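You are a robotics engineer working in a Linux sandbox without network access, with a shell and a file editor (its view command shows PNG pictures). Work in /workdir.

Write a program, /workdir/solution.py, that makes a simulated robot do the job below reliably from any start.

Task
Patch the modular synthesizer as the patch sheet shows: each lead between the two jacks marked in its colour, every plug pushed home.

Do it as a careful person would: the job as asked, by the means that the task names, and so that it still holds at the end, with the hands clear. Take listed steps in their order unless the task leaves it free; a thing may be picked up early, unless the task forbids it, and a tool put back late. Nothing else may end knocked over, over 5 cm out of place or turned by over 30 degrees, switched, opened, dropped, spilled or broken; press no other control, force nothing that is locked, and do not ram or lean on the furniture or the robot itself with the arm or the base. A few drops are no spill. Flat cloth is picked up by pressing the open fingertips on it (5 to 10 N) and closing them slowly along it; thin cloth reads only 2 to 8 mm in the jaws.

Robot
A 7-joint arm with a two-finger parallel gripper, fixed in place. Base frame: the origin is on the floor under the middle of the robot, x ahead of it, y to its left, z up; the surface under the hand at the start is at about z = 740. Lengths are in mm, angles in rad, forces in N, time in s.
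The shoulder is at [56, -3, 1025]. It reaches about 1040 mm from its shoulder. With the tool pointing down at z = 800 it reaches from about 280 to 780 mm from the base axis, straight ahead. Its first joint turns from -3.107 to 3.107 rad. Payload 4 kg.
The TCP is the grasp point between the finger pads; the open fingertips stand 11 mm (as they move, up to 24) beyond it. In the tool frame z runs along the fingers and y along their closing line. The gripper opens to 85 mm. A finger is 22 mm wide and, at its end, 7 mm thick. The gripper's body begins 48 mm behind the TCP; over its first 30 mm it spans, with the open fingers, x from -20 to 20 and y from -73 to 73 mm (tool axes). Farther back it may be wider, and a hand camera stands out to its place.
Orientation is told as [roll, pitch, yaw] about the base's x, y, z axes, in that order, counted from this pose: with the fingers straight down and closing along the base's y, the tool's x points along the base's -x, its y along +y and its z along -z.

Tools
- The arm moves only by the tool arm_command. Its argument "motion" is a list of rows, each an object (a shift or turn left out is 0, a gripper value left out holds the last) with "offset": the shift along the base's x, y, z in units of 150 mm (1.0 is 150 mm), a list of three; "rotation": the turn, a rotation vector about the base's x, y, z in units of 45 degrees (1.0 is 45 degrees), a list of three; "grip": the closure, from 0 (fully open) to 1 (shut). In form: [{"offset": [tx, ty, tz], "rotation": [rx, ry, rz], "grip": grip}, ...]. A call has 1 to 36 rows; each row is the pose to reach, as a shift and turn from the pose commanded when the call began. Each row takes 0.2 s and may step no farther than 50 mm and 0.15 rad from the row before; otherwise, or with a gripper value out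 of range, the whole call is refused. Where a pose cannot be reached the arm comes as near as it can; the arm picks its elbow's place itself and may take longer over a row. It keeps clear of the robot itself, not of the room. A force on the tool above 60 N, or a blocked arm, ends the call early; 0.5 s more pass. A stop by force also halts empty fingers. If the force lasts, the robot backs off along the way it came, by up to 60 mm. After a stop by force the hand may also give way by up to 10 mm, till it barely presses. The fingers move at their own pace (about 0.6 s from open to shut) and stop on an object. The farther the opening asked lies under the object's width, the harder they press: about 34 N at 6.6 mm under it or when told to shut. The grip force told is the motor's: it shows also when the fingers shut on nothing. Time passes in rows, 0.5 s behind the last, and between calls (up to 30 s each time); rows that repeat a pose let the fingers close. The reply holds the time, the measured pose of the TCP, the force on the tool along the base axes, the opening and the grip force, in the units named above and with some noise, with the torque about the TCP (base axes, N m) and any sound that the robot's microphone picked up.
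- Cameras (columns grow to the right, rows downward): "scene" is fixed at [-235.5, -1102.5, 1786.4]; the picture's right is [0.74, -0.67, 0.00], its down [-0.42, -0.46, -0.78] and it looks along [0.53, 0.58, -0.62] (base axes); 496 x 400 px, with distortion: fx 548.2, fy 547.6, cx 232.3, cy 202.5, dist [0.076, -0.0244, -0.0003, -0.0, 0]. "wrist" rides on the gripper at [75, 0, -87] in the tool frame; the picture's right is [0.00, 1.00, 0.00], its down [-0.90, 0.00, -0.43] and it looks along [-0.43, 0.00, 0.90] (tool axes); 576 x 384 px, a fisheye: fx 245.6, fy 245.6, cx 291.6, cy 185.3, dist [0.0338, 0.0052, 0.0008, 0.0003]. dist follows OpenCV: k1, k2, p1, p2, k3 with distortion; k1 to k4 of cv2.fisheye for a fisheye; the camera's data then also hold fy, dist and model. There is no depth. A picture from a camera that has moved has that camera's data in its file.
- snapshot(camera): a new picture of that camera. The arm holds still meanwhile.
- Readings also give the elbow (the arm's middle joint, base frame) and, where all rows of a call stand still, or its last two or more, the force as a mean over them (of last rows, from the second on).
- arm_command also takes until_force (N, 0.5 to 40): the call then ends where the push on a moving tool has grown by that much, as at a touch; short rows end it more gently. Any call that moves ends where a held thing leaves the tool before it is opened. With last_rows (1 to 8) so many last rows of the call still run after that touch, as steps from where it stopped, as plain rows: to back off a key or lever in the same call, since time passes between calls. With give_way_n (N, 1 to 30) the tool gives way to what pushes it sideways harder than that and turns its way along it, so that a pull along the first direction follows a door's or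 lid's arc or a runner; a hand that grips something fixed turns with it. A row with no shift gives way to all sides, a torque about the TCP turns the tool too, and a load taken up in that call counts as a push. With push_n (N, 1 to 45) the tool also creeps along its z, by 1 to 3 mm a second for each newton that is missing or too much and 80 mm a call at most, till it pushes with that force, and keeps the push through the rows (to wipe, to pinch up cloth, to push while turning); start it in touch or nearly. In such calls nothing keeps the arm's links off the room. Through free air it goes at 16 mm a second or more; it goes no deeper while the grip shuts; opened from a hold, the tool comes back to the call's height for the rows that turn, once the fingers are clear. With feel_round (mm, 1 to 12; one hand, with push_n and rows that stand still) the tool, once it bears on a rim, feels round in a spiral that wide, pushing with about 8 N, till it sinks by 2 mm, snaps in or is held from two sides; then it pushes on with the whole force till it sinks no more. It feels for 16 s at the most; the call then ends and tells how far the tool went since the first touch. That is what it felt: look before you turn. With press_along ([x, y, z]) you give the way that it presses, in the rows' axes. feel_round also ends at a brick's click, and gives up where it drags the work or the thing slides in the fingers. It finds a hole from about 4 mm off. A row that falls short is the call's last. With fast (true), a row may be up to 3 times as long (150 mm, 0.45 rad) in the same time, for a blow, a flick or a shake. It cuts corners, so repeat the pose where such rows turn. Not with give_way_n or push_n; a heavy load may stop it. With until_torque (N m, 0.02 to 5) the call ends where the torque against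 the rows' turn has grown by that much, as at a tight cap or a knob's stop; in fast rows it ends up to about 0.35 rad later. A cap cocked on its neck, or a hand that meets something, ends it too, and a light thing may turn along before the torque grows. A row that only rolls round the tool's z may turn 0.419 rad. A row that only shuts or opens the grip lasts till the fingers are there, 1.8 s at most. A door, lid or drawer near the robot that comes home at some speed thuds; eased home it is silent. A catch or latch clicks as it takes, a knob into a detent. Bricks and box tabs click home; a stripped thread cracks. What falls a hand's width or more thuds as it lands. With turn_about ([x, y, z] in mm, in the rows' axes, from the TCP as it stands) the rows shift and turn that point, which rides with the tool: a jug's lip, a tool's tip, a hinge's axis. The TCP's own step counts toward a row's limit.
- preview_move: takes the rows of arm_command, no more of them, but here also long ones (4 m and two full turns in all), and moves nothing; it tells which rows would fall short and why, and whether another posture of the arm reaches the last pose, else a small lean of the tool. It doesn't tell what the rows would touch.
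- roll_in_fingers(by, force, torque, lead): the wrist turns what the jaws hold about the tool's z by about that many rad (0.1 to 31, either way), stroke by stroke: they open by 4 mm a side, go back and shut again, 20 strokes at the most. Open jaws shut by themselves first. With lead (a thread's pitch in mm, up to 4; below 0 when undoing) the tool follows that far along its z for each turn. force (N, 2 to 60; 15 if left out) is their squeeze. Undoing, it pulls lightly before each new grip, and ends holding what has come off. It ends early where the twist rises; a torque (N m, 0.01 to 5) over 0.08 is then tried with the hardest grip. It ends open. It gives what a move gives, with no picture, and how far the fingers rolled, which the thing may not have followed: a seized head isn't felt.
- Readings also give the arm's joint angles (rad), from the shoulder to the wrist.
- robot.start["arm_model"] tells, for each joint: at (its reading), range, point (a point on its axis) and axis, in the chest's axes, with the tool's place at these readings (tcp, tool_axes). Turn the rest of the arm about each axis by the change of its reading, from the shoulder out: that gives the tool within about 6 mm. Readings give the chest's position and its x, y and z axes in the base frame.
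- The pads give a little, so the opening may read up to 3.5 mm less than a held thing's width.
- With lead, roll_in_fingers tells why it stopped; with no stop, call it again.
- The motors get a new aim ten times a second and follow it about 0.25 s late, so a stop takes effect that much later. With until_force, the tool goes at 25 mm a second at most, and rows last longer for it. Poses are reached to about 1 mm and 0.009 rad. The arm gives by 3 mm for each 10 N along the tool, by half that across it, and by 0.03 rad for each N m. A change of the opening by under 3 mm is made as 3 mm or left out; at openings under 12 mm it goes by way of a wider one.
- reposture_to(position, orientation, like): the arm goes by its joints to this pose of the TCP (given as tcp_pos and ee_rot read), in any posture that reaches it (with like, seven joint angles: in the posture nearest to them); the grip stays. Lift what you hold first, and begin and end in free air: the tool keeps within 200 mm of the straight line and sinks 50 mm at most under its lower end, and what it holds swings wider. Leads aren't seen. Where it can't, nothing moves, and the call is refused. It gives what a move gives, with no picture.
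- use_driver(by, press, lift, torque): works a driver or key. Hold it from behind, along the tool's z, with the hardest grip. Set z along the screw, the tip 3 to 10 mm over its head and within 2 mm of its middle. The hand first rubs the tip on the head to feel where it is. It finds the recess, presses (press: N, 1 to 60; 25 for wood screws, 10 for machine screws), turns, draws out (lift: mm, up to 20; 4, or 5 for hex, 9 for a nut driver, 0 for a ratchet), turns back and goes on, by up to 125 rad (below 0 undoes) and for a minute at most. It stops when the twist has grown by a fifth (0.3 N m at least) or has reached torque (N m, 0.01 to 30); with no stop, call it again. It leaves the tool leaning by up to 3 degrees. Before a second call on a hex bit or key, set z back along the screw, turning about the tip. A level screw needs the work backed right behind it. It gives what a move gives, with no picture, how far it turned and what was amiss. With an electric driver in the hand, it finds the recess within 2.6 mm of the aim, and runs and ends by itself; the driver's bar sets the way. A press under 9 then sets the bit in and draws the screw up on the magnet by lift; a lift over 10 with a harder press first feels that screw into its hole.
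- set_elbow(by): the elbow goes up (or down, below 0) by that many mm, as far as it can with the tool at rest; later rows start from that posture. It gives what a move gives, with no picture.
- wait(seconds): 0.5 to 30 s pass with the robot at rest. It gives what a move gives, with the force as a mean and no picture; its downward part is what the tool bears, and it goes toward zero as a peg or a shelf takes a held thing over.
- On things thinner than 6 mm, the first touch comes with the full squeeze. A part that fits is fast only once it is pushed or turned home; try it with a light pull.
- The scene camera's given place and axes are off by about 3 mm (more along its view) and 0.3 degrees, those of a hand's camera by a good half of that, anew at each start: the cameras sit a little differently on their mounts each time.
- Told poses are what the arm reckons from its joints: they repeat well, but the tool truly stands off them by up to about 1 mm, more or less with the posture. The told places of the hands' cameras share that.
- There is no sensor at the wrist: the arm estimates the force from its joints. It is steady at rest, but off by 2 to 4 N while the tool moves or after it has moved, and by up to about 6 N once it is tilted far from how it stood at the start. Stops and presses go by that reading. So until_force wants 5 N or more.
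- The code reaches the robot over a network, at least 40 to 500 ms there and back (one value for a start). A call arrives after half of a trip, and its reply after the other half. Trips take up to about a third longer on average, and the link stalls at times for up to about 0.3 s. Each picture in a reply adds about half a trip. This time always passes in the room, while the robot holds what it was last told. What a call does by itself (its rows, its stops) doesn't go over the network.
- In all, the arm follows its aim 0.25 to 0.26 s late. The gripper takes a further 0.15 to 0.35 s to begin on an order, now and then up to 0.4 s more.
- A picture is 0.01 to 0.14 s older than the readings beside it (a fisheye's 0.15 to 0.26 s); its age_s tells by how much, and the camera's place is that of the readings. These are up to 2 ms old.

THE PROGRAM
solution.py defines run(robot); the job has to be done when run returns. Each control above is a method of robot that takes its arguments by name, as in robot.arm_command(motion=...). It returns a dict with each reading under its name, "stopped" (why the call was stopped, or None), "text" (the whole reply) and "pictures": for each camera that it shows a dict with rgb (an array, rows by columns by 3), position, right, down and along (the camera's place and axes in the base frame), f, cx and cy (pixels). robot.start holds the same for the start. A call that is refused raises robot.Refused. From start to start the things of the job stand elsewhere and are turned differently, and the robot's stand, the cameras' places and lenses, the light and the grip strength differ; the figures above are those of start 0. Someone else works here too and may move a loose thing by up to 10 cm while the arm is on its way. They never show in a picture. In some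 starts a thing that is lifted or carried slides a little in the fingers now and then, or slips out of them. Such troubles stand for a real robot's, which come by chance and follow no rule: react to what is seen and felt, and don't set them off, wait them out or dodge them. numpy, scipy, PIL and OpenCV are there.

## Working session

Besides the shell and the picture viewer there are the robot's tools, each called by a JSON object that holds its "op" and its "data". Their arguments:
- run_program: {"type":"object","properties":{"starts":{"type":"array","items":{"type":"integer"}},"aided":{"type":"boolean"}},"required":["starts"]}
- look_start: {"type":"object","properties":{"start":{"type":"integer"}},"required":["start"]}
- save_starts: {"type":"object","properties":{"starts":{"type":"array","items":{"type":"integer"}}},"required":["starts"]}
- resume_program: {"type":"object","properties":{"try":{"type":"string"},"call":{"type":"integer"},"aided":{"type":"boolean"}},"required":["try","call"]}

Start 0 reads:
t: 0.0
tcp_pos: [320.6, -330.0, 1095.4]
ee_rot: [-0.002, 0.0, 0.002]
force: [0.0, 0.0, 0.0]
wrist_torque: [0.0, 0.0, 0.0]
grip_width: 85.1
gripper_force: 0.1
joint angles: [-0.888, 0.257, 0.023, 1.4, -0.005, 1.484, -2.229]
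elbow: [123.0, -86.0, 1432.1]
chest position: [-0.1, -0.1, 1024.6]
chest axes: [[1.0, -0.0002, 0.0], [0.0002, 1.0, 0.0], [0.0, 0.0, 1.0]]
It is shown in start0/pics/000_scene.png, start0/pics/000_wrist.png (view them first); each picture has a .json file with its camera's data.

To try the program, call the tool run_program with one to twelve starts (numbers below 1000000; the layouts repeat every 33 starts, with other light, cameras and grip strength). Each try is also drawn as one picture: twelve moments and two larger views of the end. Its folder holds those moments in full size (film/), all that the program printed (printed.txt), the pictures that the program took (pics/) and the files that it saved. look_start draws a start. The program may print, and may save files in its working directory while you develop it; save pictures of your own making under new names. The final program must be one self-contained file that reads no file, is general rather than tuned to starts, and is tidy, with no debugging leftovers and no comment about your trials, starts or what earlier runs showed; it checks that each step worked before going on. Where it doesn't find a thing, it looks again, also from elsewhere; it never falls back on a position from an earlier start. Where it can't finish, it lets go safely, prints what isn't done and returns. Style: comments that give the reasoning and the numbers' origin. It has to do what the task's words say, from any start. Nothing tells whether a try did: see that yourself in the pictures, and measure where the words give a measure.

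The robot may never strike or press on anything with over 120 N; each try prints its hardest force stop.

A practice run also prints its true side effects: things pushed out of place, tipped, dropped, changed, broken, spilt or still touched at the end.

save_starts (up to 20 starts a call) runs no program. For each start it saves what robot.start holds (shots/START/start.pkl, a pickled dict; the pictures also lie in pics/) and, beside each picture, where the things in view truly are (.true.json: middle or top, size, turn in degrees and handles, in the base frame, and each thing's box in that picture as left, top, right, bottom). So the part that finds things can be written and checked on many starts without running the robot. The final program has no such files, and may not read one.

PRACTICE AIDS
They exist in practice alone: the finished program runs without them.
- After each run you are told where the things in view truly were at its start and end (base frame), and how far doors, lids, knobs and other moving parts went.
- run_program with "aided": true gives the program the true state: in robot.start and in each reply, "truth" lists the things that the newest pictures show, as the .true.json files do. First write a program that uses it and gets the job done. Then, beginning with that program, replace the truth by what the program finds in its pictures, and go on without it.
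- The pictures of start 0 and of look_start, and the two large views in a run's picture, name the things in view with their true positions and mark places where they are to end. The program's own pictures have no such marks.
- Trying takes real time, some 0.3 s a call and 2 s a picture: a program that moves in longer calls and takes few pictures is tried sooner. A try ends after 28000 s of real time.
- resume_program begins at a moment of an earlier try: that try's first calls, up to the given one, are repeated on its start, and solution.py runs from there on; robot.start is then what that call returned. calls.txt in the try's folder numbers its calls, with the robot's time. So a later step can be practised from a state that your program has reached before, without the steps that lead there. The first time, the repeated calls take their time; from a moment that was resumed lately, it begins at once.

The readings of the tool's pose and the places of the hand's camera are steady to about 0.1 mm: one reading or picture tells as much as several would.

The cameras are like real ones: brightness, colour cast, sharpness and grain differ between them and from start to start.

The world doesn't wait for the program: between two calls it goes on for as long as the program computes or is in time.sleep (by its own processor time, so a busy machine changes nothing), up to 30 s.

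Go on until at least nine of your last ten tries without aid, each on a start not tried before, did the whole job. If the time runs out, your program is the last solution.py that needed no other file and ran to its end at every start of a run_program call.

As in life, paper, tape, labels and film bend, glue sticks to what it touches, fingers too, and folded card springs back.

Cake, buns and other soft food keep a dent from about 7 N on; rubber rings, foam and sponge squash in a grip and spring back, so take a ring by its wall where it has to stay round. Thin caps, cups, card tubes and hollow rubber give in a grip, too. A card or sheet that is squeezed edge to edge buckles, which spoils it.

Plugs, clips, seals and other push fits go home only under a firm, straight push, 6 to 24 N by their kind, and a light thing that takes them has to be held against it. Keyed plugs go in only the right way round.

```bash
cd /workdir && ls -laR . | head -50 && cat start0/pics/*.json; nproc; free -g; python3 -c "import cv2, numpy, scipy, sys; print(cv2.__version__, numpy.__version__, scipy.__version__, sys.version)"
```

```text
.:
total 16
drwxr-xr-x  4 agent agent 4096 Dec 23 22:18 .
drwxr-xr-x 22 root  root  4096 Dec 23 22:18 ..
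drwxr-xr-x  2 agent agent 4096 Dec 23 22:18 pics
drwxr-xr-x  3 agent agent 4096 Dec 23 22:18 start0

./pics:
total 8
drwxr-xr-x 2 agent agent 4096 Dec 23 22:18 .
drwxr-xr-x 4 agent agent 4096 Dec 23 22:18 ..

./start0:
total 12
drwxr-xr-x 3 agent agent 4096 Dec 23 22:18 .
drwxr-xr-x 4 agent agent 4096 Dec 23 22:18 ..
drwxr-xr-x 2 agent agent 4096 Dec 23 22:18 pics

./start0/pics:
total 684
drwxr-xr-x 2 agent agent   4096 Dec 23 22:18 .
drwxr-xr-x 3 agent agent   4096 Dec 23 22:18 ..
-rw-r--r-- 1 agent agent    274 Jan  1  1970 000_scene.json
-rw-r--r-- 1 agent agent 323712 Jan  1  1970 000_scene.png
-rw-r--r-- 1 agent agent    269 Jan  1  1970 000_wrist.json
-rw-r--r-- 1 agent agent 352363 Jan  1  1970 000_wrist.png
{"position": [-235.5, -1102.5, 1786.4], "right": [0.7396, -0.673, 0.0], "down": [-0.4183, -0.4596, -0.7834], "along": [0.5273, 0.5794, -0.6215], "f": 548.2, "cx": 232.3, "cy": 202.5, "fy": 547.6, "dist": [0.076, -0.0244, -0.0003, -0.0, 0], "model": "radial", "age_s": 0.112}{"position": [246.5, -330.0, 1182.6], "right": [-0.0022, 1.0, -0.0018], "down": [0.9024, 0.0028, 0.431], "along": [0.431, -0.0007, -0.9024], "f": 245.6, "cx": 291.6, "cy": 185.3, "fy": 245.6, "dist": [0.0338, 0.0052, 0.0008, 0.0003], "model": "fisheye", "age_s": 0.187}2
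               total        used        free      shared  buff/cache   available
Mem:               3           0           3           0           0           3
Swap:              0           0           0
4.12.0 2.3.5 1.16.1 3.13.15 (main, Aug  5 2026, 12:25:43) [GCC 15.3.0]
```

View /workdir/start0/pics/000_scene.png

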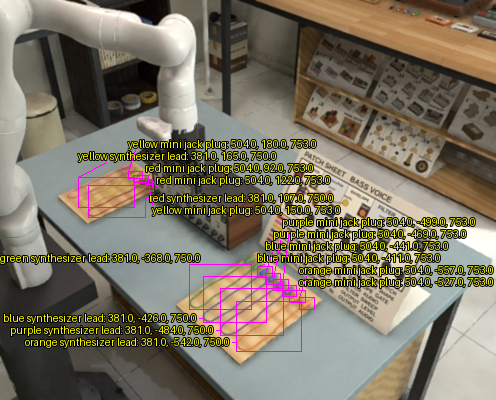

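View /workdir/start0/pics/000_wrist.png

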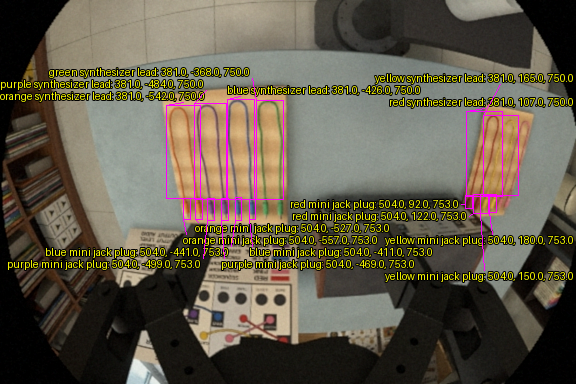

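{"op": "save_starts", "data": {"starts": [0,1,2,3,4,5,6,7,8,9,10,11,12,13,14,15,16,17,18,19]}}

```text
shots/0: start.pkl, pics/000_scene.true.json, pics/000_wrist.true.json
shots/1: start.pkl, pics/000_scene.true.json, pics/000_wrist.true.json
shots/2: start.pkl, pics/000_scene.true.json, pics/000_wrist.true.json
shots/3: start.pkl, pics/000_scene.true.json, pics/000_wrist.true.json
shots/4: start.pkl, pics/000_scene.true.json, pics/000_wrist.true.json
shots/5: start.pkl, pics/000_scene.true.json, pics/000_wrist.true.json
shots/6: start.pkl, pics/000_scene.true.json, pics/000_wrist.true.json
shots/7: start.pkl, pics/000_scene.true.json, pics/000_wrist.true.json
shots/8: start.pkl, pics/000_scene.true.json, pics/000_wrist.true.json
shots/9: start.pkl, pics/000_scene.true.json, pics/000_wrist.true.json
shots/10: start.pkl, pics/000_scene.true.json, pics/000_wrist.true.json
shots/11: start.pkl, pics/000_scene.true.json, pics/000_wrist.true.json
shots/12: start.pkl, pics/000_scene.true.json, pics/000_wrist.true.json
shots/13: start.pkl, pics/000_scene.true.json, pics/000_wrist.true.json
shots/14: start.pkl, pics/000_scene.true.json, pics/000_wrist.true.json
shots/15: start.pkl, pics/000_scene.true.json, pics/000_wrist.true.json
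shots/16: start.pkl, pics/000_scene.true.json, pics/000_wrist.true.json
shots/17: start.pkl, pics/000_scene.true.json, pics/000_wrist.true.json
shots/18: start.pkl, pics/000_scene.true.json, pics/000_wrist.true.json
shots/19: start.pkl, pics/000_scene.true.json, pics/000_wrist.true.json
```

```bash
cd /workdir && ls -R shots/0 && cat shots/0/pics/000_scene.true.json; echo; cat shots/0/pics/000_wrist.true.json; python3 -c "
import pickle
d=pickle.load(open('shots/0/start.pkl','rb'))
for k,v in d.items():
    if k=='pictures':
        for c,p in v.items(): print(c,{a:(b if a!='rgb' else b.shape) for a,b in p.items()})
    else: print(k,v)
"
```

```text
shots/0:
pics
start.pkl

shots/0/pics:
000_scene.json
000_scene.png
000_scene.true.json
000_wrist.json
000_wrist.png
000_wrist.true.json
{"time_s": 0.0, "things": [{"name": "red synthesizer lead", "centre": [381.0, 107.0, 750.0], "corners": [[479.0, 92.0, 753.0], [479.0, 122.0, 753.0], [293.0, 119.0, 750.0], [292.0, 95.0, 750.0]], "top_z": 753.0, "box": [88, 185, 145, 217]}, {"name": "red mini jack plug", "centre": [504.0, 122.0, 753.0], "size": [11.0, 11.0, 50.0], "yaw": -90.0, "tilt": 90, "foot_top_z": [748.0, 759.0], "box": [139, 179, 152, 187]}, {"name": "red mini jack plug", "centre": [504.0, 92.0, 753.0], "size": [11.0, 11.0, 50.0], "yaw": -90.0, "tilt": 90, "foot_top_z": [748.0, 759.0], "box": [145, 184, 153, 191]}, {"name": "orange synthesizer lead", "centre": [381.0, -542.0, 750.0], "corners": [[479.0, -557.0, 753.0], [479.0, -527.0, 753.0], [298.0, -528.0, 750.0], [299.0, -554.0, 750.0]], "top_z": 753.0, "box": [236, 301, 301, 351]}, {"name": "orange mini jack plug", "centre": [504.0, -527.0, 753.0], "size": [11.0, 11.0, 50.0], "yaw": -90.0, "tilt": 90, "foot_top_z": [748.0, 759.0], "box": [289, 290, 305, 302]},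 {"name": "orange mini jack plug", "centre": [504.0, -557.0, 753.0], "size": [11.0, 11.0, 50.0], "yaw": -90.0, "tilt": 90, "foot_top_z": [748.0, 759.0], "box": [299, 297, 314, 309]}, {"name": "blue synthesizer lead", "centre": [381.0, -426.0, 750.0], "corners": [[479.0, -441.0, 753.0], [479.0, -411.0, 753.0], [292.0, -413.0, 750.0], [289.0, -434.0, 750.0]], "top_z": 753.0, "box": [203, 276, 266, 322]}, {"name": "blue mini jack plug", "centre": [504.0, -411.0, 753.0], "size": [11.0, 11.0, 50.0], "yaw": -90.0, "tilt": 90, "foot_top_z": [748.0, 759.0], "box": [257, 266, 272, 277]}, {"name": "blue mini jack plug", "centre": [504.0, -441.0, 753.0], "size": [11.0, 11.0, 50.0], "yaw": -90.0, "tilt": 90, "foot_top_z": [748.0, 759.0], "box": [265, 273, 280, 284]}, {"name": "purple synthesizer lead", "centre": [381.0, -484.0, 750.0], "corners": [[479.0, -499.0, 753.0], [479.0, -469.0, 753.0], [298.0, -470.0, 750.0], [299.0, -496.0, 750.0]], "top_z": 753.0, "box": [220, 288, 283, 335]}, {"name": "purple mini jack plug", "centre": [504.0, -469.0, 753.0], "size": [11.0, 11.0, 50.0], "yaw": -90.0, "tilt": 90, "foot_top_z": [748.0, 759.0], "box": [273, 279, 288, 290]}, {"name": "purple mini jack plug", "centre": [504.0, -499.0, 753.0], "size": [11.0, 11.0, 50.0], "yaw": -90.0, "tilt": 90, "foot_top_z": [748.0, 759.0], "box": [282, 285, 296, 296]}, {"name": "yellow synthesizer lead", "centre": [381.0, 165.0, 750.0], "corners": [[479.0, 150.0, 753.0], [479.0, 180.0, 753.0], [298.0, 179.0, 750.0], [299.0, 153.0, 750.0]], "top_z": 753.0, "box": [78, 177, 134, 207]}, {"name": "yellow mini jack plug", "centre": [504.0, 180.0, 753.0], "size": [11.0, 11.0, 50.0], "yaw": -90.0, "tilt": 90, "foot_top_z": [748.0, 759.0], "box": [128, 171, 142, 178]}, {"name": "yellow mini jack plug", "centre": [504.0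, 150.0, 753.0], "size": [11.0, 11.0, 50.0], "yaw": -90.0, "tilt": 90, "foot_top_z": [748.0, 759.0], "box": [133, 175, 148, 182]}, {"name": "green synthesizer lead", "centre": [381.0, -368.0, 750.0], "corners": [[479.0, -383.0, 753.0], [479.0, -353.0, 753.0], [295.0, -358.0, 750.0], [296.0, -384.0, 750.0]], "top_z": 753.0, "box": [189, 264, 251, 309]}]}
{"time_s": 0.0, "things": [{"name": "red synthesizer lead", "centre": [381.0, 107.0, 750.0], "corners": [[479.0, 92.0, 753.0], [479.0, 122.0, 753.0], [293.0, 119.0, 750.0], [292.0, 95.0, 750.0]], "top_z": 753.0, "box": [466, 111, 502, 196]}, {"name": "red mini jack plug", "centre": [504.0, 122.0, 753.0], "size": [11.0, 11.0, 50.0], "yaw": -90.0, "tilt": 90, "foot_top_z": [748.0, 759.0], "box": [473, 194, 480, 213]}, {"name": "red mini jack plug", "centre": [504.0, 92.0, 753.0], "size": [11.0, 11.0, 50.0], "yaw": -90.0, "tilt": 90, "foot_top_z": [748.0, 759.0], "box": [465, 195, 472, 208]}, {"name": "orange synthesizer lead", "centre": [381.0, -542.0, 750.0], "corners": [[479.0, -557.0, 753.0], [479.0, -527.0, 753.0], [298.0, -528.0, 750.0], [299.0, -554.0, 750.0]], "top_z": 753.0, "box": [166, 105, 200, 198]}, {"name": "orange mini jack plug", "centre": [504.0, -527.0, 753.0], "size": [11.0, 11.0, 50.0], "yaw": -90.0, "tilt": 90, "foot_top_z": [748.0, 759.0], "box": [195, 198, 202, 219]}, {"name": "orange mini jack plug", "centre": [504.0, -557.0, 753.0], "size": [11.0, 11.0, 50.0], "yaw": -90.0, "tilt": 90, "foot_top_z": [748.0, 759.0], "box": [183, 198, 190, 219]}, {"name": "blue synthesizer lead", "centre": [381.0, -426.0, 750.0], "corners": [[479.0, -441.0, 753.0], [479.0, -411.0, 753.0], [292.0, -413.0, 750.0], [289.0, -434.0, 750.0]], "top_z": 753.0, "box": [227, 99, 254, 199]}, {"name": "blue mini jack plug", "centre":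 [504.0, -411.0, 753.0], "size": [11.0, 11.0, 50.0], "yaw": -90.0, "tilt": 90, "foot_top_z": [748.0, 759.0], "box": [249, 199, 255, 219]}, {"name": "blue mini jack plug", "centre": [504.0, -441.0, 753.0], "size": [11.0, 11.0, 50.0], "yaw": -90.0, "tilt": 90, "foot_top_z": [748.0, 759.0], "box": [235, 197, 241, 220]}, {"name": "purple synthesizer lead", "centre": [381.0, -484.0, 750.0], "corners": [[479.0, -499.0, 753.0], [479.0, -469.0, 753.0], [298.0, -470.0, 750.0], [299.0, -496.0, 750.0]], "top_z": 753.0, "box": [194, 103, 226, 199]}, {"name": "purple mini jack plug", "centre": [504.0, -469.0, 753.0], "size": [11.0, 11.0, 50.0], "yaw": -90.0, "tilt": 90, "foot_top_z": [748.0, 759.0], "box": [221, 198, 228, 220]}, {"name": "purple mini jack plug", "centre": [504.0, -499.0, 753.0], "size": [11.0, 11.0, 50.0], "yaw": -90.0, "tilt": 90, "foot_top_z": [748.0, 759.0], "box": [207, 198, 214, 220]}, {"name": "yellow synthesizer lead", "centre": [381.0, 165.0, 750.0], "corners": [[479.0, 150.0, 753.0], [479.0, 180.0, 753.0], [298.0, 179.0, 750.0], [299.0, 153.0, 750.0]], "top_z": 753.0, "box": [483, 115, 518, 195]}, {"name": "yellow mini jack plug", "centre": [504.0, 180.0, 753.0], "size": [11.0, 11.0, 50.0], "yaw": -90.0, "tilt": 90, "foot_top_z": [748.0, 759.0], "box": [489, 194, 496, 212]}, {"name": "yellow mini jack plug", "centre": [504.0, 150.0, 753.0], "size": [11.0, 11.0, 50.0], "yaw": -90.0, "tilt": 90, "foot_top_z": [748.0, 759.0], "box": [480, 194, 488, 213]}, {"name": "green synthesizer lead", "centre": [381.0, -368.0, 750.0], "corners": [[479.0, -383.0, 753.0], [479.0, -353.0, 753.0], [295.0, -358.0, 750.0], [296.0, -384.0, 750.0]], "top_z": 753.0, "box": [256, 100, 283, 199]}]}stopped None
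text t: 0.0
tcp_pos: [320.6, -330.0, 1095.4]
ee_rot: [-0.002, 0.0, 0.002]
force: [0.0, 0.0, 0.0]
wrist_torque: [0.0, 0.0, 0.0]
grip_width: 85.1
gripper_force: 0.1
joint angles: [-0.888, 0.257, 0.023, 1.4, -0.005, 1.484, -2.229]
elbow: [123.0, -86.0, 1432.1]
chest position: [-0.1, -0.1, 1024.6]
chest axes: [[1.0, -0.0002, 0.0], [0.0002, 1.0, 0.0], [0.0, 0.0, 1.0]]
t 0.0
tcp_pos [320.6, -330.0, 1095.4]
ee_rot [-0.002, 0.0, 0.002]
force [0.0, 0.0, 0.0]
wrist_torque [0.0, 0.0, 0.0]
grip_width 85.1
gripper_force 0.1
joint angles [-0.888, 0.257, 0.023, 1.4, -0.005, 1.484, -2.229]
elbow [123.0, -86.0, 1432.1]
chest position [-0.1, -0.1, 1024.6]
chest axes [[1.0, -0.0002, 0.0], [0.0002, 1.0, 0.0], [0.0, 0.0, 1.0]]
scene {'position': array([ -235.5, -1102.5,  1786.4]), 'right': array([ 0.7396, -0.673 ,  0.    ]), 'down': array([-0.4183, -0.4596, -0.7834]), 'along': array([ 0.5273,  0.5794, -0.6215]), 'f': 548.2, 'cx': 232.3, 'cy': 202.5, 'fy': 547.6, 'dist': array([ 0.076 , -0.0244, -0.0003, -0.    ,  0.    ]), 'model': 'radial', 'age_s': 0.112, 'rgb': (400, 496, 3)}
wrist {'position': array([ 246.5, -330. , 1182.6]), 'right': array([-0.0022,  1.    , -0.0018]), 'down': array([0.9024, 0.0028, 0.431 ]), 'along': array([ 4.310e-01, -7.000e-04, -9.024e-01]), 'f': 245.6, 'cx': 291.6, 'cy': 185.3, 'fy': 245.6, 'dist': array([0.0338, 0.0052, 0.0008, 0.0003]), 'model': 'fisheye', 'age_s': 0.187, 'rgb': (384, 576, 3)}
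arm_model {'at': [-0.88767, 0.25587, 0.02321, 1.40028, -0.00524, 1.48388, -2.22966], 'range': [[-3.05433, 3.05433], [-2.19911, 2.19911], [-3.05433, 3.05433], [0.03491, 2.53073], [-3.05433, 3.05433], [-2.04204, 2.04204], [-3.05433, 3.05433]], 'point': [[60.0, 0.0, -128.4], [55.8, -3.4, 0.0], [84.5, -48.7, 203.5], [123.1, -86.1, 407.0], [255.5, -246.2, 389.3], [320.4, -329.5, 380.2], [320.6, -329.6, 212.8]], 'axis': [[0.0, 0.0, 1.0], [0.7756, 0.6312, 0.0], [-0.1597, 0.1962, -0.9675], [0.7896, 0.6137, -0.0059], [-0.611, 0.787, 0.0851], [0.7898, 0.6133, -0.0007], [-0.0005, 0.0018, 1.0]], 'slides': [False, False, False, False, False, False, False], 'tcp': [320.7, -329.9, 70.7], 'tool_axes': [[-1.0, -0.0014, -0.0005], [-0.0014, 1.0, -0.0018], [0.0005, -0.0018, -1.0]]}
```

{"op": "save_starts", "data": {"starts": [20,21,22,23,24,25,26,27,28,29,30,31,32]}}

```text
shots/20: start.pkl, pics/000_scene.true.json, pics/000_wrist.true.json
shots/21: start.pkl, pics/000_scene.true.json, pics/000_wrist.true.json
shots/22: start.pkl, pics/000_scene.true.json, pics/000_wrist.true.json
shots/23: start.pkl, pics/000_scene.true.json, pics/000_wrist.true.json
shots/24: start.pkl, pics/000_scene.true.json, pics/000_wrist.true.json
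shots/25: start.pkl, pics/000_scene.true.json, pics/000_wrist.true.json
shots/26: start.pkl, pics/000_scene.true.json, pics/000_wrist.true.json
shots/27: start.pkl, pics/000_scene.true.json, pics/000_wrist.true.json
shots/28: start.pkl, pics/000_scene.true.json, pics/000_wrist.true.json
shots/29: start.pkl, pics/000_scene.true.json, pics/000_wrist.true.json
shots/30: start.pkl, pics/000_scene.true.json, pics/000_wrist.true.json
shots/31: start.pkl, pics/000_scene.true.json, pics/000_wrist.true.json
shots/32: start.pkl, pics/000_scene.true.json, pics/000_wrist.true.json
```

```bash
cd /workdir && mkdir -p v && cat > mont.py <<'E'
import sys, cv2, numpy as np
def mont(files, out, cols=3, scale=1.0, crop=None):
    ims=[]
    for f in files:
        im=cv2.imread(f) if isinstance(f,str) else f
        if crop: im=im[crop[1]:crop[3],crop[0]:crop[2]]
        im=cv2.resize(im,None,fx=scale,fy=scale,interpolation=cv2.INTER_CUBIC)
        ims.append(im)
    h=max(i.shape[0] for i in ims); w=max(i.shape[1] for i in ims)
    rows=(len(ims)+cols-1)//cols
    M=np.zeros((rows*h,cols*w,3),np.uint8)
    for k,i in enumerate(ims):
        M[k//cols*h:k//cols*h+i.shape[0],k%cols*w:k%cols*w+i.shape[1]]=i
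    cv2.imwrite(out,M)
if __name__=='__main__':
    mont(sys.argv[4:],sys.argv[1],int(sys.argv[2]),float(sys.argv[3]))
E
python3 mont.py v/a.png 1 2.5 shots/0/pics/000_scene.png
python3 mont.py v/b.png 3 1 $(for i in 1 2 3 4 5 6 7 8 9; do echo shots/$i/pics/000_scene.png; done)
```

```text
(no output)
```

View /workdir/v/a.png

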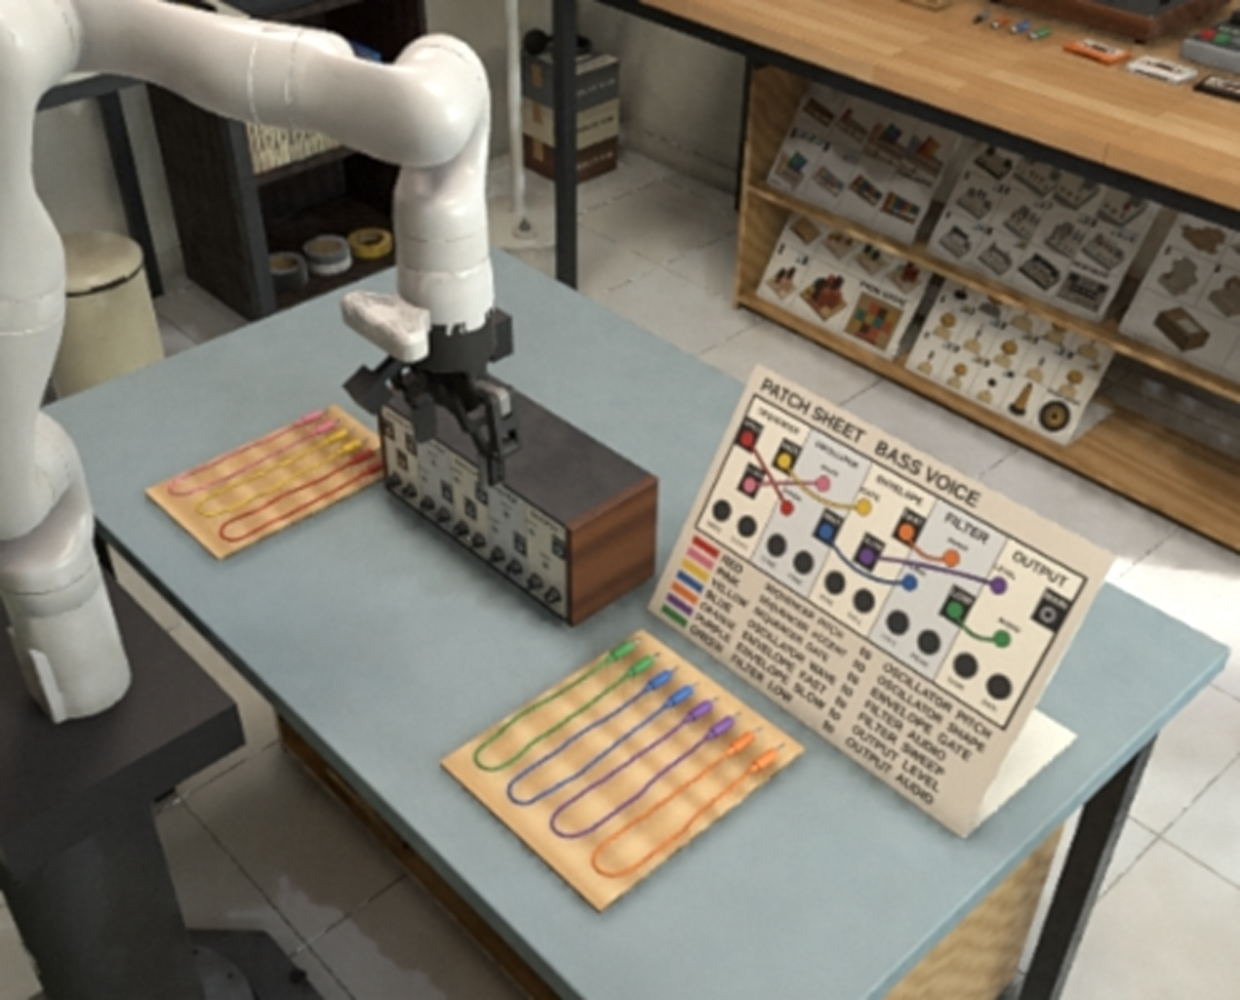

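View /workdir/v/b.png

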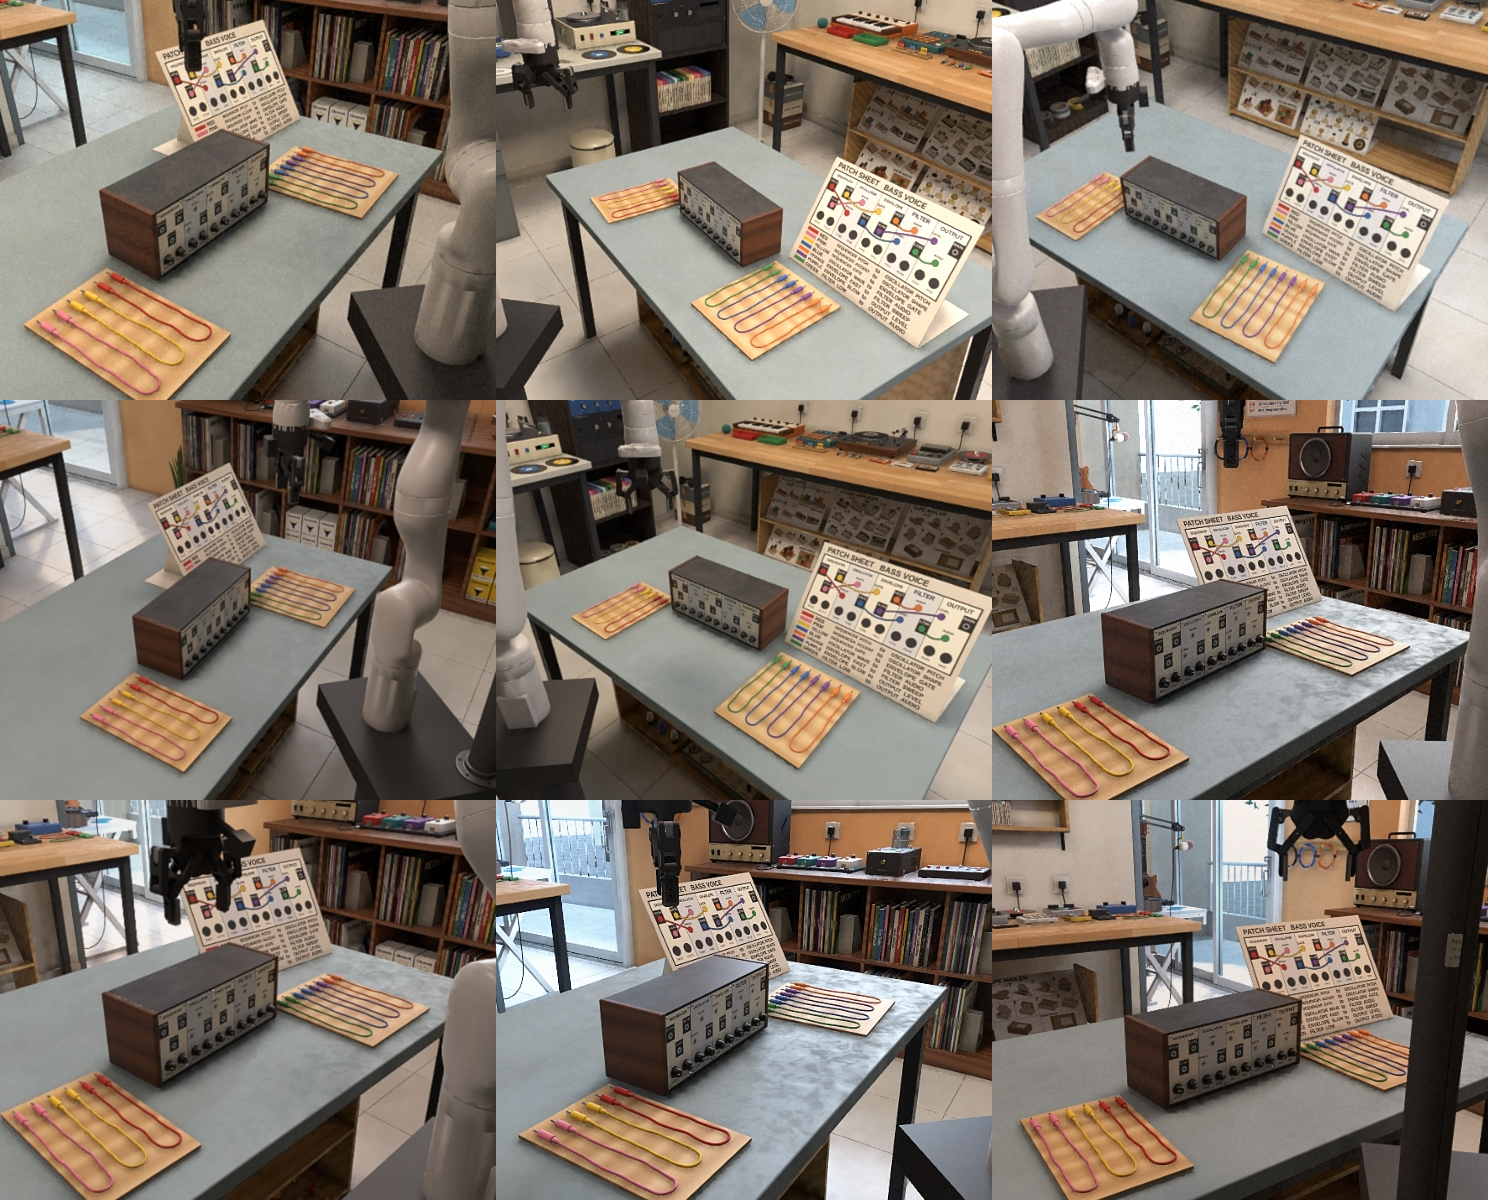

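```bash
cd /workdir && python3 mont.py v/b.png 4 0.9 $(for i in $(seq 10 21); do echo shots/$i/pics/000_scene.png; done); python3 mont.py v/c.png 4 0.9 $(for i in $(seq 22 32); do echo shots/$i/pics/000_scene.png; done); python3 - <<'E'
import json,pickle
names=set()
for s in range(33):
    d=pickle.load(open(f'shots/{s}/start.pkl','rb'))
    T={}
    for c in ('scene','wrist'):
        for t in json.load(open(f'shots/{s}/pics/000_{c}.true.json'))['things']:
            names.add(t['name'])
            if 'plug' in t['name']: T[(t['name'].split()[0],tuple(t['centre']))]=t['yaw']
            elif 'lead' not in t['name']: print(t)
    print(s,d['tcp_pos'],d['ee_rot'],d['chest position'], d['joint angles'])
    print('   ',sorted([(k[1][1],k[1][0],k[1][2],k[0][:3],v) for k,v in T.items()])[::2])
print(names)
E
```

```text
0 [320.6, -330.0, 1095.4] [-0.002, 0.0, 0.002] [-0.1, -0.1, 1024.6] [-0.888, 0.257, 0.023, 1.4, -0.005, 1.484, -2.229]
    [(-557.0, 504.0, 753.0, 'ora', -90.0), (-499.0, 504.0, 753.0, 'pur', -90.0), (-441.0, 504.0, 753.0, 'blu', -90.0), (92.0, 504.0, 753.0, 'red', -90.0), (150.0, 504.0, 753.0, 'yel', -90.0)]
1 [420.0, -188.2, 1153.4] [-0.002, 0.0, 0.002] [-0.0, 0.1, 1024.8] [-0.164, 0.225, 0.436, 1.274, -0.094, 1.662, -2.559]
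    [(-664.0, 89.0, 753.0, 'ora', -133.0), (-621.0, 128.0, 753.0, 'pur', -133.0), (-579.0, 168.0, 753.0, 'blu', -133.0), (-220.0, 563.0, 753.0, 'red', -135.0), (-179.0, 604.0, 753.0, 'yel', -135.0)]
2 [368.4, -76.3, 1174.1] [0.0, 0.0, 0.002] [-0.1, -0.0, 1024.9] [-0.093, 0.009, 0.157, 1.44, -0.002, 1.693, -2.892]
    [(-762.0, 259.0, 753.0, 'ora', -131.0), (-718.0, 297.0, 753.0, 'pur', -131.0), (-675.0, 336.0, 753.0, 'blu', -131.0), (-282.0, 695.0, 753.0, 'red', -139.0), (-244.0, 739.0, 753.0, 'yel', -139.0)]
3 [321.0, 329.4, 1106.6] [0.0, 0.0, 0.0] [-0.1, 0.1, 1025.0] [0.92, 0.255, 0.031, 1.365, -0.009, 1.522, 2.253]
    [(101.0, 741.0, 753.0, 'ora', -40.0), (138.0, 697.0, 753.0, 'pur', -40.0), (176.0, 653.0, 753.0, 'blu', -40.0), (563.0, 291.0, 753.0, 'red', -45.0), (604.0, 250.0, 753.0, 'yel', -45.0)]
4 [203.6, -316.7, 1150.6] [0.002, 0.0, 0.0] [-0.0, -0.1, 1024.8] [-1.138, 0.08, 0.012, 1.438, -0.002, 1.623, -1.99]
    [(-662.0, 91.0, 753.0, 'ora', -134.0), (-620.0, 132.0, 753.0, 'pur', -134.0), (-579.0, 172.0, 753.0, 'blu', -134.0), (-220.0, 563.0, 753.0, 'red', -135.0), (-179.0, 604.0, 753.0, 'yel', -135.0)]
5 [358.8, -292.9, 1119.6] [-0.002, -0.004, 0.001] [-0.0, 0.0, 1024.9] [-0.492, 0.25, 0.394, 1.346, -0.096, 1.56, -2.265]
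    [(-750.0, 33.0, 753.0, 'ora', -135.0), (-709.0, 74.0, 753.0, 'pur', -135.0), (-668.0, 115.0, 753.0, 'blu', -135.0), (-291.0, 492.0, 753.0, 'red', -135.0), (-250.0, 533.0, 753.0, 'yel', -135.0)]
6 [398.9, -228.4, 1162.6] [0.0, 0.0, 0.0] [-0.1, 0.0, 1024.9] [-0.391, 0.23, 0.284, 1.227, -0.065, 1.693, -2.48]
    [(-679.0, 175.0, 753.0, 'ora', -135.0), (-638.0, 216.0, 753.0, 'pur', -135.0), (-597.0, 257.0, 753.0, 'blu', -135.0), (-220.0, 634.0, 753.0, 'red', -135.0), (-179.0, 675.0, 753.0, 'yel', -135.0)]
7 [450.0, 95.2, 1066.1] [0.0, 0.0, 0.0] [0.0, -0.2, 1024.8] [-0.48, 0.38, -1.033, 1.517, 0.328, 1.431, 2.576]
    [(-457.0, 584.0, 753.0, 'ora', -89.0), (-399.0, 583.0, 753.0, 'pur', -89.0), (-341.0, 583.0, 753.0, 'blu', -89.0), (192.0, 604.0, 753.0, 'red', -90.0), (250.0, 604.0, 753.0, 'yel', -90.0)]
8 [477.7, -258.9, 1073.5] [0.0, -0.002, 0.0] [-0.1, 0.1, 1024.8] [-0.209, 0.466, 0.595, 1.225, -0.255, 1.524, -2.377]
    [(-754.0, 110.0, 753.0, 'ora', -131.0), (-710.0, 148.0, 753.0, 'pur', -131.0), (-667.0, 186.0, 753.0, 'blu', -131.0), (-291.0, 563.0, 753.0, 'red', -135.0), (-250.0, 604.0, 753.0, 'yel', -135.0)]
9 [223.1, 303.0, 1148.6] [0.0, 0.0, 0.002] [-0.1, 0.0, 1024.7] [1.058, 0.072, -0.016, 1.456, 0.0, 1.614, 2.068]
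    [(175.0, 679.0, 753.0, 'ora', -45.0), (216.0, 638.0, 753.0, 'pur', -45.0), (257.0, 597.0, 753.0, 'blu', -45.0), (627.0, 214.0, 753.0, 'red', -48.0), (670.0, 175.0, 753.0, 'yel', -48.0)]
10 [281.5, -249.7, 1164.9] [0.0, 0.0, 0.0] [0.1, -0.1, 1024.7] [-0.813, 0.047, 0.038, 1.429, -0.002, 1.663, -2.29]
    [(-680.0, 104.0, 753.0, 'ora', -135.0), (-639.0, 145.0, 753.0, 'pur', -135.0), (-597.0, 186.0, 753.0, 'blu', -135.0), (-224.0, 566.0, 753.0, 'red', -137.0), (-185.0, 608.0, 753.0, 'yel', -137.0)]
11 [432.8, -141.9, 1129.8] [0.0, 0.0, -0.002] [0.0, 0.1, 1024.7] [0.063, 0.213, 0.562, 1.375, -0.112, 1.585, -2.655]
    [(-307.0, 554.0, 753.0, 'ora', -90.0), (-249.0, 554.0, 753.0, 'pur', -90.0), (-191.0, 554.0, 753.0, 'blu', -90.0), (-103.0, 554.0, 753.0, 'gre', -90.0), (398.0, 559.0, 753.0, 'yel', -89.0)]
12 [419.2, -190.1, 1135.0] [-0.002, 0.0, 0.002] [-0.1, -0.2, 1024.7] [-0.119, 0.227, 0.499, 1.335, -0.106, 1.606, -2.539]
    [(-755.0, 39.0, 753.0, 'ora', -135.0), (-714.0, 80.0, 753.0, 'pur', -135.0), (-673.0, 122.0, 753.0, 'blu', -135.0), (-291.0, 492.0, 753.0, 'red', -135.0), (-250.0, 533.0, 753.0, 'yel', -135.0)]
13 [433.8, -152.6, 1126.9] [0.0, 0.0, 0.0] [0.0, 0.1, 1024.7] [0.009, 0.222, 0.527, 1.37, -0.112, 1.578, -2.634]
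    [(-407.0, 554.0, 753.0, 'ora', -90.0), (-349.0, 554.0, 753.0, 'pur', -90.0), (-291.0, 554.0, 753.0, 'blu', -90.0), (239.0, 553.0, 753.0, 'red', -89.0), (297.0, 551.0, 753.0, 'yel', -89.0)]
14 [364.9, 90.3, 1140.2] [0.002, 0.002, -0.002] [0.0, 0.1, 1024.7] [2.066, -0.38, 1.3, 1.576, 0.367, 1.665, 2.391]
    [(-647.0, 537.0, 753.0, 'ora', -72.0), (-592.0, 520.0, 753.0, 'pur', -72.0), (-536.0, 502.0, 753.0, 'blu', -72.0), (-8.0, 504.0, 753.0, 'red', -90.0), (50.0, 504.0, 753.0, 'yel', -90.0)]
15 [75.0, -368.4, 1130.6] [0.0, -0.002, 0.0] [-0.0, -0.0, 1024.9] [-1.532, 0.131, 0.003, 1.445, -0.002, 1.566, -1.607]
    [(-609.0, 175.0, 753.0, 'ora', -135.0), (-568.0, 216.0, 753.0, 'pur', -135.0), (-527.0, 257.0, 753.0, 'blu', -135.0), (-150.0, 634.0, 753.0, 'red', -135.0), (-109.0, 675.0, 753.0, 'yel', -135.0)]
16 [458.5, -4.8, 1120.5] [0.0, -0.002, 0.0] [0.1, 0.0, 1024.7] [2.201, -0.644, 1.445, 1.421, 0.653, 1.765, 2.499]
    [(106.0, 818.0, 753.0, 'ora', -46.0), (148.0, 778.0, 753.0, 'pur', -46.0), (189.0, 738.0, 753.0, 'blu', -46.0), (563.0, 362.0, 753.0, 'red', -45.0), (604.0, 321.0, 753.0, 'yel', -45.0)]
17 [407.9, -198.0, 1082.9] [0.0, 0.0, 0.002] [-0.1, -0.1, 1024.7] [-0.077, 0.225, 0.571, 1.513, -0.122, 1.44, -2.487]
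    [(-750.0, 245.0, 753.0, 'ora', -135.0), (-709.0, 286.0, 753.0, 'pur', -135.0), (-668.0, 327.0, 753.0, 'blu', -135.0), (-298.0, 704.0, 753.0, 'red', -133.0), (-255.0, 743.0, 753.0, 'yel', -133.0)]
18 [408.1, -212.0, 1163.5] [0.0, 0.0, 0.0] [0.1, 0.1, 1025.0] [-0.288, 0.229, 0.361, 1.229, -0.08, 1.696, -2.512]
    [(-557.0, 604.0, 753.0, 'ora', -90.0), (-499.0, 604.0, 753.0, 'pur', -90.0), (-441.0, 604.0, 753.0, 'blu', -90.0), (92.0, 604.0, 753.0, 'red', -90.0), (150.0, 604.0, 753.0, 'yel', -90.0)]
19 [142.3, -348.4, 1133.6] [-0.002, 0.0, -0.002] [-0.0, -0.2, 1024.8] [-1.297, 0.101, 0.052, 1.47, -0.005, 1.569, -1.796]
    [(-679.0, 104.0, 753.0, 'ora', -135.0), (-638.0, 145.0, 753.0, 'pur', -135.0), (-597.0, 186.0, 753.0, 'blu', -135.0), (-535.0, 248.0, 753.0, 'gre', -135.0), (-181.0, 591.0, 753.0, 'yel', -140.0)]
20 [458.6, 34.1, 1109.2] [0.0, 0.0, 0.0] [-0.3, -0.0, 1024.9] [-0.686, 0.407, -1.176, 1.396, 0.374, 1.581, 2.686]
    [(-607.0, 554.0, 753.0, 'ora', -90.0), (-549.0, 554.0, 753.0, 'pur', -90.0), (-491.0, 554.0, 753.0, 'blu', -90.0), (42.0, 554.0, 753.0, 'red', -90.0), (100.0, 554.0, 753.0, 'yel', -90.0)]
21 [72.4, -369.2, 1134.0] [0.0, 0.0, 0.002] [0.1, 0.1, 1024.8] [-1.538, 0.131, 0.003, 1.435, 0.0, 1.576, -1.599]
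    [(-679.0, 175.0, 753.0, 'ora', -135.0), (-638.0, 216.0, 753.0, 'pur', -135.0), (-597.0, 257.0, 753.0, 'blu', -135.0), (-220.0, 634.0, 753.0, 'red', -135.0), (-179.0, 675.0, 753.0, 'yel', -135.0)]
22 [428.0, -249.2, 1072.1] [0.0, 0.0, 0.0] [-0.0, -0.0, 1024.9] [-0.241, 0.337, 0.518, 1.4, -0.166, 1.449, -2.386]
    [(-307.0, 554.0, 753.0, 'ora', -90.0), (-249.0, 554.0, 753.0, 'pur', -90.0), (-191.0, 554.0, 753.0, 'blu', -90.0), (331.0, 545.0, 753.0, 'red', -92.0), (389.0, 546.0, 753.0, 'yel', -92.0)]
23 [374.1, -36.2, 1175.3] [0.0, 0.002, 0.002] [0.1, 0.1, 1025.0] [1.834, -0.534, 1.171, 1.459, 0.511, 1.869, 2.587]
    [(-505.0, 529.0, 753.0, 'ora', -90.0), (-447.0, 529.0, 753.0, 'pur', -90.0), (-389.0, 529.0, 753.0, 'blu', -90.0), (138.0, 554.0, 753.0, 'red', -92.0), (196.0, 557.0, 753.0, 'yel', -92.0)]
24 [375.7, 22.9, 1163.5] [0.0, 0.0, 0.0] [0.0, 0.1, 1024.9] [1.936, -0.459, 1.23, 1.503, 0.442, 1.782, 2.499]
    [(-681.0, 180.0, 753.0, 'ora', -129.0), (-636.0, 217.0, 753.0, 'pur', -129.0), (-591.0, 253.0, 753.0, 'blu', -129.0), (-214.0, 625.0, 753.0, 'red', -140.0), (-176.0, 669.0, 753.0, 'yel', -140.0)]
25 [53.7, -372.3, 1072.4] [0.0, 0.0, 0.0] [-0.2, -0.1, 1024.9] [-1.59, 0.152, 0.002, 1.607, 0.0, 1.384, -1.55]
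    [(-678.0, 103.0, 753.0, 'ora', -138.0), (-640.0, 147.0, 753.0, 'pur', -138.0), (-601.0, 190.0, 753.0, 'blu', -138.0), (-220.0, 563.0, 753.0, 'red', -135.0), (-179.0, 604.0, 753.0, 'yel', -135.0)]
26 [478.7, 257.7, 1092.9] [0.002, -0.002, 0.0] [-0.1, 0.0, 1024.7] [0.339, 0.463, -0.37, 1.14, 0.162, 1.566, 2.468]
    [(-457.0, 704.0, 753.0, 'ora', -90.0), (-399.0, 704.0, 753.0, 'pur', -90.0), (-341.0, 704.0, 753.0, 'blu', -90.0), (192.0, 704.0, 753.0, 'red', -90.0), (250.0, 704.0, 753.0, 'yel', -90.0)]
27 [459.5, 21.4, 1108.1] [0.0, 0.0, 0.0] [-0.1, 0.1, 1024.8] [-0.721, 0.408, -1.178, 1.4, 0.375, 1.576, 2.719]
    [(-597.0, 163.0, 753.0, 'ora', -138.0), (-558.0, 206.0, 753.0, 'pur', -138.0), (-519.0, 249.0, 753.0, 'blu', -138.0), (-154.0, 629.0, 753.0, 'red', -139.0), (-116.0, 673.0, 753.0, 'yel', -139.0)]
28 [203.2, -412.6, 1087.4] [0.0, 0.0, 0.0] [0.0, -0.1, 1024.6] [-1.018, 0.298, 0.316, 1.377, -0.091, 1.478, -1.815]
    [(-686.0, 184.0, 753.0, 'ora', -133.0), (-643.0, 224.0, 753.0, 'pur', -133.0), (-601.0, 264.0, 753.0, 'blu', -133.0), (-220.0, 634.0, 753.0, 'red', -135.0), (-179.0, 675.0, 753.0, 'yel', -135.0)]
29 [455.3, 250.9, 1113.1] [0.0, 0.0, -0.001] [0.0, -0.1, 1024.8] [0.389, 0.391, -0.284, 1.169, 0.106, 1.593, 2.491]
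    [(-404.0, 615.0, 753.0, 'ora', -88.0), (-346.0, 614.0, 753.0, 'pur', -88.0), (-288.0, 612.0, 753.0, 'blu', -88.0), (242.0, 604.0, 753.0, 'red', -90.0), (300.0, 604.0, 753.0, 'yel', -90.0)]
30 [458.9, -24.8, 1089.6] [0.002, 0.0, 0.0] [0.1, -0.0, 1024.9] [0.887, 0.592, 1.663, 1.51, -0.593, 1.676, -2.417]
    [(-406.0, 545.0, 753.0, 'ora', -89.0), (-348.0, 545.0, 753.0, 'pur', -89.0), (-290.0, 544.0, 753.0, 'blu', -89.0), (242.0, 554.0, 753.0, 'red', -90.0), (300.0, 554.0, 753.0, 'yel', -90.0)]
31 [459.9, 0.5, 1083.0] [0.0, 0.0, 0.0] [-0.1, -0.1, 1024.7] [0.953, 0.611, 1.679, 1.529, -0.611, 1.669, -2.459]
    [(-655.0, 506.0, 753.0, 'ora', -95.0), (-597.0, 511.0, 753.0, 'pur', -95.0), (-539.0, 516.0, 753.0, 'blu', -95.0), (-8.0, 504.0, 753.0, 'red', -90.0), (50.0, 504.0, 753.0, 'yel', -90.0)]
32 [245.2, -285.5, 1121.4] [-0.002, -0.002, 0.0] [-0.1, 0.1, 1024.8] [-0.955, 0.059, 0.049, 1.555, -0.003, 1.524, -2.14]
    [(-657.0, 504.0, 753.0, 'ora', -90.0), (-599.0, 504.0, 753.0, 'pur', -90.0), (-541.0, 504.0, 753.0, 'blu', -90.0), (-7.0, 493.0, 753.0, 'red', -94.0), (51.0, 497.0, 753.0, 'yel', -94.0)]
{'yellow mini jack plug', 'orange synthesizer lead', 'orange mini jack plug', 'purple synthesizer lead', 'blue synthesizer lead', 'green synthesizer lead', 'red mini jack plug', 'red synthesizer lead', 'blue mini jack plug', 'purple mini jack plug', 'green mini jack plug', 'yellow synthesizer lead'}
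```

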